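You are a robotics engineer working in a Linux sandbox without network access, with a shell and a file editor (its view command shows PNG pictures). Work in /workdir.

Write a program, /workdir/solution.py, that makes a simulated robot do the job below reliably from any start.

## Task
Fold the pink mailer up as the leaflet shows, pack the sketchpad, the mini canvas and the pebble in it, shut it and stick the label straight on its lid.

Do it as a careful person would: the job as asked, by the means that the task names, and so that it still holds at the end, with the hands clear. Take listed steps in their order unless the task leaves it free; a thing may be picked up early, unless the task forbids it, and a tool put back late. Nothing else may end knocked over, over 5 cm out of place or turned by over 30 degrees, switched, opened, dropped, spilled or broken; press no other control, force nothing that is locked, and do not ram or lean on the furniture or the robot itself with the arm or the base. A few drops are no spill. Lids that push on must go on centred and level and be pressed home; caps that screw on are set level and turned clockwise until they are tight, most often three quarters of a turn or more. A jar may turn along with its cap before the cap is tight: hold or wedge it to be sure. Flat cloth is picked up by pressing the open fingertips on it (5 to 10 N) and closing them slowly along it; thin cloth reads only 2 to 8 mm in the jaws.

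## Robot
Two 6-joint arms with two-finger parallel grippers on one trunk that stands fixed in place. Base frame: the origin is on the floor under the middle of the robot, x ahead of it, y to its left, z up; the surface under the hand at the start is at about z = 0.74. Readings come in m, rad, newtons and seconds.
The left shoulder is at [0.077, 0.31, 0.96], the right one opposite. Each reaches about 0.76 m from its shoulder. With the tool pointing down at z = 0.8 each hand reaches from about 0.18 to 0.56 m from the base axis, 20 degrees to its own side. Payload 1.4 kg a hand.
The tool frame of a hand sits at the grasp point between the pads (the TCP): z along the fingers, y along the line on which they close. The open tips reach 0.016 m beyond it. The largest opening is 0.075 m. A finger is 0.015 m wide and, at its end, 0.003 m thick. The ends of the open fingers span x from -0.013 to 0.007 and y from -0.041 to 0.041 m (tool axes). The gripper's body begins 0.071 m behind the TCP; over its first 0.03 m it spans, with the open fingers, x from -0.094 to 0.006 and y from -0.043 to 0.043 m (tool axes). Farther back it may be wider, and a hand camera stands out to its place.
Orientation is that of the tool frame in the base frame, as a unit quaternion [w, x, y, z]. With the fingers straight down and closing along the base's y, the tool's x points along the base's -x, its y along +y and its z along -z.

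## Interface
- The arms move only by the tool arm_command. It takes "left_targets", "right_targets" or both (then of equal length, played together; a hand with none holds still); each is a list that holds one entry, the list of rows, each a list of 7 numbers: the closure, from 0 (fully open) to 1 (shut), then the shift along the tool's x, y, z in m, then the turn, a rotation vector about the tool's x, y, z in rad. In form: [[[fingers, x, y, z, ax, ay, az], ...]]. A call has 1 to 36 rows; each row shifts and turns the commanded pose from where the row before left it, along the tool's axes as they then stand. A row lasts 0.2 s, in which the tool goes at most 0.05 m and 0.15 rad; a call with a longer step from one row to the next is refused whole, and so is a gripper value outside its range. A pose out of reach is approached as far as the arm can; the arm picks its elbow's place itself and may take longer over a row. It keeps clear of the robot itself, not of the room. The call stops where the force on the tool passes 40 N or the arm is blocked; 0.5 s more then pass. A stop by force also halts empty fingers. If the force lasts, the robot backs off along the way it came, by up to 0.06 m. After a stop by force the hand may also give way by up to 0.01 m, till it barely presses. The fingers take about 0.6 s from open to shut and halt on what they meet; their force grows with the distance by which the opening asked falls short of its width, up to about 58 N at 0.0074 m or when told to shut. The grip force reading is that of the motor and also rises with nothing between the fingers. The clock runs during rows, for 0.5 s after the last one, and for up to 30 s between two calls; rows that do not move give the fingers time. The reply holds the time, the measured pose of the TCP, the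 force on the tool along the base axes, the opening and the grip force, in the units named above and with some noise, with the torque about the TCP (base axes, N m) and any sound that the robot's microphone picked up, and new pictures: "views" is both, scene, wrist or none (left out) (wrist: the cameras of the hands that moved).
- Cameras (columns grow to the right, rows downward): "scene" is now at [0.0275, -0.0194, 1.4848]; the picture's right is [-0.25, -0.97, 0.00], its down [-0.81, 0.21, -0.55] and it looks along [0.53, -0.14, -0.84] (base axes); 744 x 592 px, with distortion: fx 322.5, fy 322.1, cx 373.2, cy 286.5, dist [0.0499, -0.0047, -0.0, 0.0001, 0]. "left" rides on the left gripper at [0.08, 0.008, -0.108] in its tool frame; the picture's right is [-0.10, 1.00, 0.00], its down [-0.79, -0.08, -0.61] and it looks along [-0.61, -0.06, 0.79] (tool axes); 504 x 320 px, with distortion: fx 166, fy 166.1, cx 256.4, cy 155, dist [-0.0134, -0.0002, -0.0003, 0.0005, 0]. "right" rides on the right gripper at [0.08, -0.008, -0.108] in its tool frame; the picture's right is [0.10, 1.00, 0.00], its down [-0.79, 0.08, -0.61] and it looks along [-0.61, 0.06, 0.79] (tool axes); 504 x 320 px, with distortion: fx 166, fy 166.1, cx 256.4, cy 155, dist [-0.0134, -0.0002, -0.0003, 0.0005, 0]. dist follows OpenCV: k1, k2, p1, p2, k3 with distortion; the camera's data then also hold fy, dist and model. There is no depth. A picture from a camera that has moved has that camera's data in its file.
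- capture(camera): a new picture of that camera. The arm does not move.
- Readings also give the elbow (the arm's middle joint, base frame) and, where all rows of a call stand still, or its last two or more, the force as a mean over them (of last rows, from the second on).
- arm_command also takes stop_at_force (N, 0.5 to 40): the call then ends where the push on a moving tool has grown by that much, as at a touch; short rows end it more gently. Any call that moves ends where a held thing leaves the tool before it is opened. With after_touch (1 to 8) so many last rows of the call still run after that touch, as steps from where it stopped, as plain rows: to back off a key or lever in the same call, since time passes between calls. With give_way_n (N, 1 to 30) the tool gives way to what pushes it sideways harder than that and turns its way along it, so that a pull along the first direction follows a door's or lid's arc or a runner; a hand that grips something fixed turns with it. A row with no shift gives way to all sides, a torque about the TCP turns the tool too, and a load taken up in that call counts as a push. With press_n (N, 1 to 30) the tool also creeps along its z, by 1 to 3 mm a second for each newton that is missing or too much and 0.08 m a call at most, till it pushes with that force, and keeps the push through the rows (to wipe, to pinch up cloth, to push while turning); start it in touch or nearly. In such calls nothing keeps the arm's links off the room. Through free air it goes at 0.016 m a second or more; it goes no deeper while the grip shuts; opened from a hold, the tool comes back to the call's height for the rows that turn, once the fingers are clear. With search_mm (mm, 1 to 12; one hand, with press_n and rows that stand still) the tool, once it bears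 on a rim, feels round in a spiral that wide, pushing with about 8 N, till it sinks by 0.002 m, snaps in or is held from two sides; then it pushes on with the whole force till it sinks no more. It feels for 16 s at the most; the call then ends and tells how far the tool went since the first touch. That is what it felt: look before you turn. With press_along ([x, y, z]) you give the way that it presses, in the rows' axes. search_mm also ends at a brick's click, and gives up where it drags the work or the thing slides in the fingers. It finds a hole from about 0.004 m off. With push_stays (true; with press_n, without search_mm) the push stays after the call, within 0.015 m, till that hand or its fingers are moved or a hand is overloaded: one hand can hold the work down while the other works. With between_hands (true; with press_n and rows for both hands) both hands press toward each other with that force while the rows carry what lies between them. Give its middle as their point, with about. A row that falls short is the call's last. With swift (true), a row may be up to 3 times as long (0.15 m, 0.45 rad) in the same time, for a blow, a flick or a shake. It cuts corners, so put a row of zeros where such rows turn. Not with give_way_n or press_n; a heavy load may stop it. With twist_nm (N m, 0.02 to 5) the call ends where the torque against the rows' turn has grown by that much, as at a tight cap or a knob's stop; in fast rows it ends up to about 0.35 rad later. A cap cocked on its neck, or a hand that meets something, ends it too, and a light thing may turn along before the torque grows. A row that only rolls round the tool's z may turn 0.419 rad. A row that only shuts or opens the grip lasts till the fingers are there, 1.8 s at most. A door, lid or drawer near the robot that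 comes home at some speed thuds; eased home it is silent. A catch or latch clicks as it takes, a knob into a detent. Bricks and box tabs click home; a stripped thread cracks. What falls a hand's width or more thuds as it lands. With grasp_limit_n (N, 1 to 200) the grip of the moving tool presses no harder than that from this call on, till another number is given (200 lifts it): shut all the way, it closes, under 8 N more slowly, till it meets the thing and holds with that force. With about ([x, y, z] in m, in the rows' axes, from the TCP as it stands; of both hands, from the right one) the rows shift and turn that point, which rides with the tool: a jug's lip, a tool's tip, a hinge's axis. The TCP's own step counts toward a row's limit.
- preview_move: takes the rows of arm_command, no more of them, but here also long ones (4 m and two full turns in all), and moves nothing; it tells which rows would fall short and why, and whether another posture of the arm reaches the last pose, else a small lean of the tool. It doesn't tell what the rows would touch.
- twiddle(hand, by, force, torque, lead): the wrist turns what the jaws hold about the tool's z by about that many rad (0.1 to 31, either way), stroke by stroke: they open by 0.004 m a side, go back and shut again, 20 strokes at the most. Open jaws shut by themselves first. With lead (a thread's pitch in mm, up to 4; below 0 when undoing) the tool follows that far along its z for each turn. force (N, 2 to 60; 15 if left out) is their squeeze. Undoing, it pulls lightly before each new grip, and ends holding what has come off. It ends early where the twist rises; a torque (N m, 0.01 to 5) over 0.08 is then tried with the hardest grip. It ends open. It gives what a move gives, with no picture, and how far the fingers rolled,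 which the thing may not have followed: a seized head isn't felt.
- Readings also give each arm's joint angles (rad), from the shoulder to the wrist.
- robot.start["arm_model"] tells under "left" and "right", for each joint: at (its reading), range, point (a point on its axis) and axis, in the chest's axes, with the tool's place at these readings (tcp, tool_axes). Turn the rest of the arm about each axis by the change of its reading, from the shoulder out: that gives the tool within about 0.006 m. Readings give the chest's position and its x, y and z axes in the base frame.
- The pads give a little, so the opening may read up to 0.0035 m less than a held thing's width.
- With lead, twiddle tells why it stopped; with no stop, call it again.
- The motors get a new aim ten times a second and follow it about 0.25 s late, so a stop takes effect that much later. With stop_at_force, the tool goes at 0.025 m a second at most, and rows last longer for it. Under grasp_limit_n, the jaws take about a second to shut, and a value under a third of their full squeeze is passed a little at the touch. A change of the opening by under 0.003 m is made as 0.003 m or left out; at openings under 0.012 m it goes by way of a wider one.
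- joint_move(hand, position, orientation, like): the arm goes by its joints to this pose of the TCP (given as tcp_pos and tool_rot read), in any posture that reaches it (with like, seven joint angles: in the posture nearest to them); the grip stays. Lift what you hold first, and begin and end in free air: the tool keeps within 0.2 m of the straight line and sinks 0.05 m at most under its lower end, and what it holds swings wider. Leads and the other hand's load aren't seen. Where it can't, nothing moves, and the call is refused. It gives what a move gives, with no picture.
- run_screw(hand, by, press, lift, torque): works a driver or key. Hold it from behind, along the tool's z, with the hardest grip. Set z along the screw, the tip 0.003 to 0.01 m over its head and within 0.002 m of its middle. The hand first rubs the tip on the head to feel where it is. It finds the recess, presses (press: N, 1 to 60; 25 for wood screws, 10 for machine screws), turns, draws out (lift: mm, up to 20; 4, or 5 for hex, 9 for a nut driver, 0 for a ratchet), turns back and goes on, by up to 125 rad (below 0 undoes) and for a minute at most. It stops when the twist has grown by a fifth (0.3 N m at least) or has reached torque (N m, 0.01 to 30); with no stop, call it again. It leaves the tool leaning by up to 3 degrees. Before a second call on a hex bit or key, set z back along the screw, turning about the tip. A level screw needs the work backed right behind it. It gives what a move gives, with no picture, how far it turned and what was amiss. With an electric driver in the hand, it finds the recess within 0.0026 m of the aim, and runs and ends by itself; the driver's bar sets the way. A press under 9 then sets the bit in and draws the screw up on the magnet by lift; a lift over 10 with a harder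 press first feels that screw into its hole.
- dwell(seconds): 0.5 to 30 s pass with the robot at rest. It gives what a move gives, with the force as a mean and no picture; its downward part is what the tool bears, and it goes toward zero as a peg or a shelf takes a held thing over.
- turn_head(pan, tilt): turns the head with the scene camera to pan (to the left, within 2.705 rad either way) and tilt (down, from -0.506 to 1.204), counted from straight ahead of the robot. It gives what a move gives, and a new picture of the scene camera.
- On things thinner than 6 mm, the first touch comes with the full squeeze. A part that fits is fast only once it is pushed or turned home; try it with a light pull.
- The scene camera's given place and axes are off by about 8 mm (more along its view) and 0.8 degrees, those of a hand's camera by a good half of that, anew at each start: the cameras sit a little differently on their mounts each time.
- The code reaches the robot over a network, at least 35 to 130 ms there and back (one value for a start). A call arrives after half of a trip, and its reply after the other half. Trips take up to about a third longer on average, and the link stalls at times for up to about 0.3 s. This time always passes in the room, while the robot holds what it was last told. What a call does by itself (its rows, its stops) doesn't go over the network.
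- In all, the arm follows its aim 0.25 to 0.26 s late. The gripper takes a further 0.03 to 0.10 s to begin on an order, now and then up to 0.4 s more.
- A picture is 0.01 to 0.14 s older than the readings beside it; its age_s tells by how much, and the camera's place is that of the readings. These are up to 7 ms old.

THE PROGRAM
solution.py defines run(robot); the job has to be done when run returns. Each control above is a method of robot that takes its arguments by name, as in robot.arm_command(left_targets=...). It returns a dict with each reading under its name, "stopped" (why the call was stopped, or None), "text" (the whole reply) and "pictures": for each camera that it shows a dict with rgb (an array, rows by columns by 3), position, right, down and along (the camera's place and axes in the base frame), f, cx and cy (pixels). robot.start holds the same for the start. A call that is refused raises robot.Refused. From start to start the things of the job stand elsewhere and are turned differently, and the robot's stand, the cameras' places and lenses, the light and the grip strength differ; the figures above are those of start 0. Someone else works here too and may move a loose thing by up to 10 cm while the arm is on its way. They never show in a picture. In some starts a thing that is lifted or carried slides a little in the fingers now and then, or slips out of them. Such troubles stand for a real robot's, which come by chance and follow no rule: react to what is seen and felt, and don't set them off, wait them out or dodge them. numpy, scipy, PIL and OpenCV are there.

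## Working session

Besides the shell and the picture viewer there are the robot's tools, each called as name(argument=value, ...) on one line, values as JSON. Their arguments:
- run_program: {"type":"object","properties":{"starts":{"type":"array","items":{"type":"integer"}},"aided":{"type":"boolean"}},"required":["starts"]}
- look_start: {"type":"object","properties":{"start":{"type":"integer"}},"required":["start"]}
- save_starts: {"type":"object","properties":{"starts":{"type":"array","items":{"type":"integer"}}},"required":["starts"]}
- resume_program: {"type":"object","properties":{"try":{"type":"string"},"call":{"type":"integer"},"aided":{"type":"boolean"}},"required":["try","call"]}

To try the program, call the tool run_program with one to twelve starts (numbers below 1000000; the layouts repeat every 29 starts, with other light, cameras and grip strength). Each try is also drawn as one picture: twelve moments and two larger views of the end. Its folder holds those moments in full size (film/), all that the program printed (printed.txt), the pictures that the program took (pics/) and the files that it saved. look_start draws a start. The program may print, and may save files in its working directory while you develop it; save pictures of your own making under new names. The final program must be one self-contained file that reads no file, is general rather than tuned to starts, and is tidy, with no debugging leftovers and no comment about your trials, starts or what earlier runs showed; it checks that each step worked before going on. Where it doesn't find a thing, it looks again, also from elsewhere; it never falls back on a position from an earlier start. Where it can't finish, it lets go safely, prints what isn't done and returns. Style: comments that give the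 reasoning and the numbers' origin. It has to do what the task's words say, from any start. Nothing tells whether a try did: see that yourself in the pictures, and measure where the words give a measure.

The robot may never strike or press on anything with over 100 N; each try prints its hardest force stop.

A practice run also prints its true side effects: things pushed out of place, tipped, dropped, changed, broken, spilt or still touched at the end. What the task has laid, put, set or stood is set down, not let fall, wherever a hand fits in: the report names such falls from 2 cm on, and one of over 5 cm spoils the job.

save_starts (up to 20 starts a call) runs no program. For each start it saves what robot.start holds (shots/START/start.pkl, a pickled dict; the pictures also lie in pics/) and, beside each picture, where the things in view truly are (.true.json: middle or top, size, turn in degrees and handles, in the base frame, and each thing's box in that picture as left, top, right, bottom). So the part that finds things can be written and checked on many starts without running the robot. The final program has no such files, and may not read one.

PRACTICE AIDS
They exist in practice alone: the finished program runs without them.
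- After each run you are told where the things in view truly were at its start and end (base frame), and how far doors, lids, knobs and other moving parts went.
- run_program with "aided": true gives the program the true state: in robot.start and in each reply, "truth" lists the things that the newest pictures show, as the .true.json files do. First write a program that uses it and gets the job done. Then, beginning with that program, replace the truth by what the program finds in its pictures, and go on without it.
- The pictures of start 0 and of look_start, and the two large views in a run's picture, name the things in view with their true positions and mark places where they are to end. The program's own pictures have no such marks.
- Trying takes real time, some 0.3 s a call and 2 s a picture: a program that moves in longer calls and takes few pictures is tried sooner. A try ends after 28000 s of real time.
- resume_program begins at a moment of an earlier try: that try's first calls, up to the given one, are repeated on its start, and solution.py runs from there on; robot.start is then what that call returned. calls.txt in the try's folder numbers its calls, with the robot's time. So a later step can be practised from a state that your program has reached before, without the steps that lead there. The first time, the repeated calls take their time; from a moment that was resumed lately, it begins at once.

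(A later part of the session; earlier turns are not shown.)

```bash
cd /workdir; ls; wc -l src/*.py
```

```text
__pycache__
an1.py
an2.py
an3.py
an4.py
an5.py
an6.py
an7.py
an8.py
an9.py
avg.npy
cams.pkl
chart.png
coll.pkl
d.sh
dry
dry.py
dryall.sh
e.py
ed.py
errs.pkl
exp.py
exp_030.py
exp_051.py
f10.py
f11.py
f2.py
f3.py
f4.py
f5.py
f6.py
f7.py
f8.py
f9.py
feas.py
fits.pkl
gen_prev.py
lab.py
last.py
lg.sh
log.txt
look167.jpg
look175.jpg
look178.jpg
look187.jpg
look189.jpg
look198.jpg
look200.jpg
look205.jpg
look216.jpg
look235.jpg
m1.png
m2.png
marks.pkl
mk.py
mkset.py
montage.py
pics
prev.pkl
prev_data.py
rec.pkl
runs
shots
solution.py
src
src_050
src_064
src_067
src_068
src_072
src_077
src_079
start0
t1.py
t10.py
t11.py
t12.py
t13.py
t14.py
t15.py
t2.py
t3.py
t4.py
t5.py
t6.py
t7.py
t8.py
t9.py
topview.py
tr.sh
trace.pkl
vis.py
   252 src/desk.py
   118 src/dev.py
   425 src/fold.py
   166 src/kin.py
   152 src/label.py
   102 src/main.py
   133 src/model.py
   459 src/motion.py
   156 src/pack.py
   202 src/place.py
   207 src/shut.py
   337 src/sight.py
  2709 total
```

```bash
cd /workdir; cat src/motion.py
```

```text
# --------------------------------------------------------------------------------------------------------- waypoints

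class Trouble(Exception):
    """A step can't be done, or hasn't gone as it should."""


OPEN = .075
HARD = 200                                   # the grasp limit that lifts the limit
TIP = np.array([.001, 0, .016])              # between the fingers' ends, in the tool's frame
FRONT = (0, -1, 0)


def downward(force):
    return 0, 0, -force


class Way:
    """A waypoint: the pose of the hand's point `at`, the opening asked of the jaws and the force wanted there."""

    def __init__(self, tip, at, grip, push=(0, 0, 0), speed=.2, turn=.65, wait=0):
        self.tip, self.at, self.grip, self.push = tip, np.asarray(at, float), grip, np.asarray(push, float)
        self.speed, self.turn, self.wait = speed, turn, wait

    @property
    def tcp(self):
        return self.tip @ pose(p=-self.at)


def way_to(tcp, grip, **pace):
    return Way(tcp @ pose(p=TIP), TIP, grip, **pace)


def way(frame, tip, camera, lean=(0, 0), finger=None, gap=OPEN, grip=None, push=(0, 0, 0), back=0, **pace):
    """The waypoint for fingers that point down at tip, with everything given in the frame's axes.

    The camera is on the side that `camera` names and the hand leans by so many degrees towards X and Y. tip is the end
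    of the finger on the side that `finger` names, or else the middle between the two, `back` up from their ends. The
    jaws are `gap` apart, though they may be told to go to `grip`.
    """
    R = rot([0, math.radians(lean[0]), 0]) @ rot([-math.radians(lean[1]), 0, 0]) @ axes(-UP, camera)
    side = 0 if finger is None else np.sign(R[:, 1] @ finger)
    return Way(frame @ pose(R, tip), TIP + [0, side * gap / 2, -back], gap if grip is None else grip,
               frame[:3, :3] @ np.asarray(push, float), **pace)


def pair(frame, a, b, camera, lean, share=0, grip=None, push=(0, 0, 0), **pace):
    """The waypoint with one fingertip at a and the other at b; the push acts at that share of the way from a to b."""
    a, b = np.asarray(a, float), np.asarray(b, float)
    gap, line = length(b - a), unit(b - a)
    z = cross(line, camera)
    R = axes(-np.sign(z[2]) * z, cross(z, line))
    R = R @ rot([0, -math.radians(np.dot(lean, unit(R[:2, 0]))), 0])
    return Way(frame @ pose(R, a + share * (b - a)), TIP + [0, (share - .5) * gap * np.sign(R[:, 1] @ line), 0],
               gap if grip is None else grip, frame[:3, :3] @ np.asarray(push, float), **pace)


# ----------------------------------------------------------------------------------------------------------- one arm

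# The joints are springs with friction: their stiffness (N m / rad) and how far (rad) each trails a slow command. A force
# is made by commanding as far beyond the touch as the springs need for it, which the noisy force reading can't upset.
STIFFNESS = np.array([80., 80., 80., 10., 10., 10.])
DEAD_BAND = np.array([.004, .011, .009, .005, .007, .006])

# The joints' readings are off by some degrees, most at the wrist. Pictures show that the hand's place is nevertheless read
# truly, to 1 mm, where it points down at this spot (for the left arm), so the error is reckoned from there.
HOME = np.array([.345, .3, .8])

# Balls that stand for the arm: three on the forearm, one on a motor that juts from the wrist, two on the wrist, and these
# in the tool's frame for the gripper, its camera and its fingers. Against the trunk's shelf they have radii of their own.
HAND_BALLS = np.array([[-.044, 0, -.125], [-.044, 0, -.085], [.08, 0, -.108], [-.022, 0, -.04], [-.003, 0, 0]])
RADII = np.array([.06, .05, .04, .034, .063, .047, .047, .05, .025, .03, .006])
APART = RADII + [0, 0, 0, 0, -.006, .008, .012, .012, 0, 0, 0]      # the controller keeps the hands' bodies farther apart
SHELF, SHELF_RADII = np.array([[-1, -.461, 0], [.201, .461, .86]]), np.array([.063, .047, .047, .009, -.002, .018, -.01])
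# The corners of the gripper's body and of the camera, which reach the table first when the hand leans.
CORNERS = np.array(list(itertools.product((-.094, .006), (-.043, .043), (-.071, -.101)))
                   + list(itertools.product((.06, .1), (-.025, .025), (-.09, -.125))))


def hand_gap(tcp, opening, points):
    """How far the nearest of the points is from the fingers, the gripper's body and the camera, or a little less.

    A finger is straight on the camera's side, slopes at 45 degrees on the other, and thickens outwards.
    """
    P = (points - tcp[:3, 3]) @ tcp[:3, :3]
    P = P[(P * P).sum(axis=1) < .25 ** 2]
    x, y, up = P[:, 0], abs(P[:, 1]), TIP[2] - P[:, 2]
    beyond = y - opening / 2
    finger = np.max([x - .0065, (-.004 - up - x) / 1.41, -up, up - .087, -beyond,
                     beyond - np.interp(up, (0, .02, .045), (.003, .006, .015))], axis=0)
    body = np.max([x - .006, -.094 - x, y - .045, .087 - up, up - .19], axis=0)
    camera = np.max([-x, x - .1, y - .025, .106 - up, up - .141], axis=0)
    return np.min([finger, body, camera], initial=.1)


def ball_gap(centres, radii, points):
    return (np.sqrt(cdist(centres, points, 'sqeuclidean').min(axis=1, initial=1)) - radii).min()


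class Arm:
    """One arm. Poses are where the hand really is, as far as pictures have shown; only `told` is in the motors' terms."""

    def __init__(self, side, start):
        self.side, self.s = side, 1 if side == 'right' else -1
        self.offsets, self.shift, self.rest = np.zeros(6), np.zeros(3), np.eye(4)
        self.home = joints(self.s, pose(axes(-UP, (-1, 0, 0)), HOME * [1, -self.s, 1]))
        self.read(start)
        self.rebase(self.opening)
        self.mount, self.mount_errors = inv(self.told) @ View(start['pictures'][side]).pose, []
        self.hold, self.let_go = None, None  # how it holds the mailer, and how to let go of it
        self.load, self.put_back = 0, None   # the radius of what it carries, and how to be rid of that

    def read(self, reply):
        self.q = np.delete(reply[self.side + '_joint angles'], 2)
        self.opening = reply[self.side + '_opening']

    def pose_at(self, q):
        return pose(p=self.shift) @ linkage(self.s, q + self.offsets).tool @ self.rest

    def solve(self, tcp):
        return joints(self.s, pose(p=-self.shift) @ tcp @ inv(self.rest)) - self.offsets

    def sensitivity(self):
        """How the hand shifts and turns with each joint's offset."""
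        here, home = (jacobian(links, links.tool[:3, 3]) for links in (linkage(self.s, q + self.offsets) for q in (self.q, self.home)))
        return np.vstack([here[:3] - home[:3], here[3:]])

    @property
    def tcp(self):
        return self.pose_at(self.q)

    @property
    def lag(self):
        """From the last waypoint to where its point of the hand has come to rest."""
        return apply(self.tcp, self.aim.at) - self.aim.tip[:3, 3]

    def rebase(self, grip):
        """Goes on from where the hand stands, as the controller does after a stop, give or take some millimetres."""
        self.told, self.grip, self.exact = linkage(self.s, self.q).tool, grip, False
        self.aim, self.q_aim, self.lead = way_to(self.tcp, grip), self.q, np.zeros(6)

    def correct(self, change):
        """Takes in what a picture has told: six offsets of the joints, then a shift and a turn of the hand."""
        self.offsets, self.rest = self.offsets + change[:6], self.rest @ nudge(change[6:])
        self.shift = (linkage(self.s, self.home).tool - linkage(self.s, self.home + self.offsets).tool)[:3, 3]
        self.aim.tip = self.pose_at(self.q_aim) @ pose(p=self.aim.at)

    def balls(self, q):
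        tool, (_, _, elbow, wrist, centre, _), hinges = linkage(self.s, q)
        return np.vstack([elbow, (2 * elbow + wrist) / 3, (elbow + 2 * wrist) / 3, centre - .058 * self.s * hinges[4], wrist, centre,
                          apply(tool, HAND_BALLS)])

    def give(self, q, at, push):
        """How far the joints yield when the hand's point `at` pushes with that force, and which share of it they can make.

        The controller may take the arm for blocked once its command is some 0.11 m or 0.32 rad ahead.
        """
        if not push.any():
            return 0, 1
        links = linkage(self.s, q + self.offsets)
        J = jacobian(links, apply(links.tool, at))
        change = push @ J[:3] / STIFFNESS
        share = 1 / max(1, length(J[:3] @ change) / .097, length(J[3:] @ change) / .275)
        return share * change, share

    def plan(self, ways):
        """Cuts the waypoints up into rows. Returns these, as (opening, pose to tell), and the state after them."""
        rows, q, told, A, grip = [], self.q_aim, self.told, self.aim, self.aim.grip
        lead = np.clip(self.lead + 2 * (q - self.q), -DEAD_BAND, DEAD_BAND)
        for B in ways:
            count = max(min(steps(T, B.tip, .2 * B.speed, .2 * B.turn) for T in (A.tip, A.tcp @ pose(p=B.at))),
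                        math.ceil(abs(B.grip - A.grip) / .03), math.ceil(length(B.push - A.push) / 8))
            # The touch may come late, and at over 0.045 m/s it would be a knock. So a push sets in slowly.
            touch = B.push.any() and not A.push.any()
            if touch:
                count = max(count, math.ceil(1 + length(B.push) / 4 + (B.tip - A.tip)[:3, 3] @ unit(B.push) / .009))
            for u in np.arange(1, count + 1) / count:
                at, before = A.at + u * (B.at - A.at), q
                q = self.solve(between(A.tip, B.tip, u) @ pose(p=-at))
                lead = np.clip(lead + 3 * (q - before), -DEAD_BAND, DEAD_BAND)
                beyond = q + lead + self.give(q, at, A.push + u ** (1 + .7 * touch) * (B.push - A.push))[0]
                goal = linkage(self.s, np.clip(beyond, RANGES[:, 0] + .01, RANGES[:, 1] - .01)).tool
                # The jaws don't make changes of under 3 mm truly, so small ones are saved up.
                wanted = A.grip + u * (B.grip - A.grip)
                if u == 1 or min(abs(wanted - grip), abs(wanted - B.grip)) >= .004:
                    grip = wanted
                parts = steps(told, goal, .048, .145)
                rows += [(grip, between(told, goal, (k + 1) / parts)) for k in range(parts)]
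                told = goal
            rows += rows[-1:] * B.wait
            A = B
        return rows, (A, q, lead)

    def row(self, grip, goal):
        step = inv(self.told) @ goal
        self.grip, self.told = grip, goal
        return [float(np.clip(1 - grip / OPEN, 0, 1)), *step[:3, 3].tolist(), *rotvec(step[:3, :3]).tolist()]

    def resume(self, rows):
        """The rest of a move that was stopped, led in from where the hand has been left."""
        (grip, goal), self.told, self.exact = rows[0], linkage(self.s, self.q).tool, False
        count = steps(self.told, goal, .03, .12)
        return [(grip, between(self.told, goal, (k + 1) / count)) for k in range(count)] + rows[1:]


# ----------------------------------------------------------------------------------------------------------- the rig

class Rig:
    """The robot and what is known of its surroundings. It carries moves out or, while rehearsing, only weighs them."""

    def __init__(self, robot):
        self.robot, self.heard, self.labelled, self.failed = robot, '', False, collections.defaultdict(list)
        self.arms = self.left, self.right = Arm('left', robot.start), Arm('right', robot.start)
        self.box, self.desk = Mailer((.45, -.15, -90)), Desk()      # somewhere ahead, till it has been found
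        self.doubt, self.head_error = np.diag(DOUBT ** 2), np.eye(4)
        self.rehearsing, self.ease, self.floor, self.slack, self.why = False, 1, 0, 0, ''

    def other(self, arm):
        return self.left if arm is self.right else self.right

    def call(self, control, **arguments):
        try:
            reply = getattr(self.robot, control)(**arguments)
        except self.robot.Refused as refusal:
            for arm in self.arms:
                arm.rebase(arm.grip)
            raise Trouble(f'refused: {refusal}') from None
        self.heard += ''.join(re.findall(r'heard:.*', reply['text']))
        for arm in self.arms:
            if arm.side + '_opening' in reply:
                arm.read(reply)
        return reply

    # Rehearsing

    def need(self, room, least, plenty, why):
        """Notes how much room a rehearsed move has for something: an ease of 0 at the least, of 1 where it has plenty."""
        ease = (room - least) / (plenty - least) + self.slack
        if self.rehearsing and ease < self.ease:
            self.ease, self.why = ease, why
            if ease <= self.floor:
                raise Trouble('no room: ' + why)

    def ease_of(self, step, *arguments, floor=0):
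        """Goes through a step without moving. Returns its least ease, or 0 as soon as that is no more than floor."""
        saved = [(part, dict(vars(part))) for part in (self, self.box, self.desk, *self.arms)]
        self.rehearsing, self.ease, self.floor = True, 1, floor
        try:
            step(self, *arguments)
            return self.ease
        except Trouble:
            return 0
        finally:
            why = self.why
            for part, state in saved:
                vars(part).update(state)
            self.why = why

    def choose(self, step, options, costs=None):
        """The arguments for which the step has most ease; a cost of 1 halves that. Without costs, earlier ones are cheaper."""
        options = list(options)
        weights = .5 ** (np.linspace(0, 1, len(options)) if costs is None else np.asarray(costs))
        if self.failed[step.__name__]:
            weights = weights * [.4 ** self.failed[step.__name__].count(str(option)) for option in options]
        least, most = (self.floor, self.ease) if self.rehearsing else (0, 1)
        best, merit = None, 0
        for k in np.argsort(-weights, kind='stable'):
            if merit >= most * weights[k]:
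                break
            ease = self.ease_of(step, *options[k], floor=max(least, merit / weights[k]))
            if ease > 0:
                best, merit = options[k], min(ease, most) * weights[k]
        if best is None and not (self.rehearsing or self.slack):
            # Rather than give up, it uses up the safety margins.
            self.slack = .35
            try:
                return self.choose(step, options, costs)
            finally:
                self.slack = 0
        if best is None:
            raise Trouble(f'no room to {step.__name__.replace("_", " ")}: {self.why}')
        trace_choice(self, step, best)  #dev
        return best

    def do(self, step, options, costs=None):
        """Carries a step out in the best of its ways. A way that fails, or comes to nothing, costs more the next time."""
        best, result = self.choose(step, options, costs), False
        try:
            result = step(self, *best)
        finally:
            if result is False and not self.rehearsing:
                self.failed[step.__name__].append(str(best))

    def trunk_gap(self, balls):
        outside = np.maximum(0, np.maximum(SHELF[0] - balls[4:], balls[4:] - SHELF[1]))
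        return (np.linalg.norm(outside, axis=1) - SHELF_RADII).min()

    def arms_gap(self, arm, balls):
        # The controller keeps the commanded poses apart too, and that of a hand that pushes lies well beyond it.
        other = self.other(arm)
        postures = [other.q_aim] + [other.q_aim + other.give(other.q_aim, other.aim.at, other.aim.push)[0]] * bool(other.aim.push.any())
        return min((cdist(balls, other.balls(q)) - APART[:, None] - APART).min() for q in postures)

    def weigh(self, arm, w):
        """Rehearses one waypoint. The hand's way round the card is part of each step; the forearm's is checked here."""
        tcp = w.tcp
        q = arm.solve(tcp)
        change, share = arm.give(q, w.at, w.push)
        beyond = q + change
        self.need(share, .48, .66, 'the push is too weak')
        # A nearly straight elbow and a wrist near its singular poses follow their commands badly.
        stretch = (UPPER_ARM + FOREARM) * (1 - math.cos(max(0, min(q[2], beyond[2]) - STRAIGHT_ELBOW) / 2))
        self.need(stretch if stretch > .0015 else -1, .003, .025, 'out of reach')
        self.need(min((np.minimum(q, beyond) - RANGES[:, 0]).min(), (RANGES[:, 1] - np.maximum(q, beyond)).min()), .04, .16, 'a joint ends')
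        self.need(min(q[4], math.pi - q[4]), .25, .4, 'the wrist is singular')
        balls = arm.balls(beyond)
        self.need(self.trunk_gap(balls), .008, .025, 'the trunk')
        self.need(self.arms_gap(arm, balls), .003, .022, 'the other arm')
        self.need(apply(tcp, CORNERS)[:, 2].min() - TABLE, .005, .013, 'the table')
        things, balls = self.desk.points, arm.balls(q + arm.offsets) + arm.shift
        gap = max(w.grip, 2 * abs(w.at[1]))
        self.need(min(hand_gap(tcp, gap, things), ball_gap(balls[:6], RADII[:6], things)), -.002, .018, 'other things')
        self.need(ball_gap(balls[1:5], RADII[1:5] - .015, self.box.points()), 0, .015, 'the mailer')
        arm.q_aim, arm.aim = q, w

    # Moving

    def move(self, arm, *ways, squeeze=None):
        """Takes a hand through waypoints, in straight lines. squeeze is the grasp limit from now on."""
        if self.rehearsing:
            for w in ways:
                self.weigh(arm, w)
            return
        rows, state = arm.plan(ways)
        queues, upsets = {arm: rows}, 0
        while queues:
            count = min(36, max(map(len, queues.values())))
            arguments = {'grasp_limit_n': squeeze} if squeeze and len(queues) == 1 else {}
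            for a, rows in queues.items():
                arguments[a.side + '_targets'] = [[a.row(*row) for row in (rows + rows[-1:] * count)[:count]]]
            reply = self.call('arm_command', **arguments)
            upset = re.search(rf'row (\d+)(.*left the tool| .{self.other(arm).side} hand.: the force)', reply['stopped'] or '')
            if upset and not arm.load and upsets < 4:
                # Card that slides from between the pads ends a call as a lost grip does, and so does a jolt to the hand that
                # holds the box. Both hands then stop pushing.
                queues = {a: a.resume(queues.get(a, [])[int(upset[1]):] or [(a.grip, a.told)]) for a in self.arms}
                upsets += 1
            elif reply['stopped'] or 'out of reach' in reply['text']:
                for a in self.arms if reply['stopped'] else queues:
                    a.rebase(a.grip)
                trace(self, arm, reply)  #dev
                raise Trouble(reply['stopped'] or 'out of reach')
            else:
                queues = {a: rows[count:] for a, rows in queues.items() if rows[count:]}
        arm.aim, arm.q_aim, arm.lead = state
        trace(self, arm, reply)  #dev

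    def trimmed(self, arm, w):
        """The waypoint, moved against the error with which the hand has reached its last one."""
        if not self.rehearsing:
            w.tip[:3, 3] -= arm.lag
        return w

    def clasp(self, arm, opening, squeeze=HARD):
        """Moves the jaws alone; such a row lasts till they are there."""
        if not self.rehearsing:
            reply = self.call('arm_command', grasp_limit_n=squeeze, **{arm.side + '_targets': [[arm.row(opening, arm.told)]]})
            trace(self, arm, reply)  #dev
        arm.aim = Way(arm.aim.tip, arm.aim.at, opening, arm.aim.push)

    def free_room(self, arm, q, opening, points):
        """The least gap between the arm and anything at all, for moves through the air."""
        tcp, balls = arm.pose_at(q), arm.balls(q)
        tip = apply(tcp, TIP)
        return min(hand_gap(tcp, opening, points), ball_gap(balls[:6], RADII[:6] - .01, points),
                   ball_gap([tip], arm.load, points) if arm.load else 1, self.trunk_gap(balls), self.arms_gap(arm, balls),
                   apply(tcp, CORNERS)[:, 2].min() - TABLE, tip[2] - opening / 2 * abs(tcp[2, 1]) - TABLE)

    def route(self, arm, goal, opening):
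        """Joint angles that lead to the goal through the air: straight, or by way of higher poses at either end."""
        points = np.vstack([self.desk.points, self.box.points()])
        ends = [(arm.pose_at(q), self.free_room(arm, q, opening, points)) for q in (arm.q_aim, goal)]

        def sound(q):
            return (q > RANGES[:, 0] + .03).all() and (q < RANGES[:, 1] - .03).all() and .2 < q[4] < 2.95

        def above(q, tcp):
            shifts = [h * way_out for h in (.04, .09, .16) for way_out in (UP, -tcp[:3, 2])]
            return [tuple(p) for p in [q] + [arm.solve(pose(p=d) @ tcp) for d in shifts] if p is q or sound(p)]

        def line(a, b, step=.035):
            # Each joint counts with its lever to the farthest part of the hand.
            return np.linspace(a, b, 2 + int(abs(np.subtract(b, a)) @ [.5, .5, .4, .25, .2, .1] / step))

        @functools.lru_cache(maxsize=None)
        def spare(a, b):
            # 3 cm are wanted, since the arm cuts corners, but near the ends no more than these have themselves.
            least = 1
            for q in line(a, b):
                p = arm.pose_at(q)[:3, 3]
                wanted = min(.03, *(gap + .3 * length(p - tcp[:3, 3]) for tcp, gap in ends)) - .004
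                least = min(least, self.free_room(arm, q, opening, points) - wanted)
            return least

        # Between the two ends, the hand may also pass a pose that is drawn in and up.
        highs = [(), *((((arm.q_aim[0] + goal[0]) / 2, lift, 1.4, 1.2, 1.57, (arm.q_aim[5] + goal[5]) / 2),) for lift in (.3, 0))]
        routes = [(tuple(arm.q_aim), a, *high, b, tuple(goal))
                  for a in above(arm.q_aim, ends[0][0]) for b in above(goal, ends[1][0]) for high in highs]
        routes.sort(key=lambda route: sum(len(line(a, b)) for a, b in zip(route, route[1:]) if a != b))
        best, most = None, -np.inf
        for route in routes:
            least = 0
            for leg in sorted(zip(route, route[1:]), key=lambda leg: len(line(*leg))):
                least = min(least, spare(*leg)) if least > most else least
            if least > most:
                best, most = route, least
            if most >= 0:
                break
        trace_route(self, arm, best, most)  #dev
        return [line(a, b, .06)[1:] for a, b in zip(best, best[1:]) if a != b]

    def travel(self, arm, w):
        if self.rehearsing:
            return self.weigh(arm, w)
        opening = arm.opening if arm.load else w.grip
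        legs = self.route(arm, arm.solve(w.tcp), max(arm.opening, opening))
        ways = [way_to(arm.pose_at(q), arm.aim.grip if leg is legs[0] and len(legs) > 1 else w.grip, speed=.22, turn=.7)
                for leg in legs for q in leg]
        self.move(arm, *ways[:-1], Way(w.tip, w.at, w.grip, speed=.1, turn=.4), squeeze=None if arm.load else HARD)
        if not arm.exact:
            # Rows only add to the commanded pose. A joint move sets it outright, which settles what a stop left open.
            x, y, z, scalar = Rotation.from_matrix(arm.told[:3, :3]).as_quat()
            self.call('joint_move', hand=arm.side, position=arm.told[:3, 3].tolist(), orientation=[scalar, x, y, z],
                      like=np.insert(arm.q_aim, 2, 0).tolist())
            arm.exact = True

    def park(self, arm):
        """Takes an arm aside, clear of the work and of the head camera's view."""
        w = way(np.eye(4), [.23, -arm.s * .49, .97], (-1, 0, 0), gap=OPEN, grip=arm.aim.grip)
        if length(arm.aim.tip[:3, 3] - w.tip[:3, 3]) > .03:
            if self.rehearsing:
                arm.q_aim, arm.aim = arm.solve(w.tcp), w
            else:
                self.travel(arm, w)

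    def jump(self, arm, w):
        """Brings a hand to a waypoint through the air, after the other one has made way, unless that one is at work."""
        other = self.other(arm)
        self.release(arm)
        if not (other.let_go or other.load):
            self.park(other)
        self.travel(arm, w)

    def release(self, *arms):
        for arm in arms:
            let_go, arm.let_go, arm.hold = arm.let_go, None, None
            if let_go:
                let_go()
```

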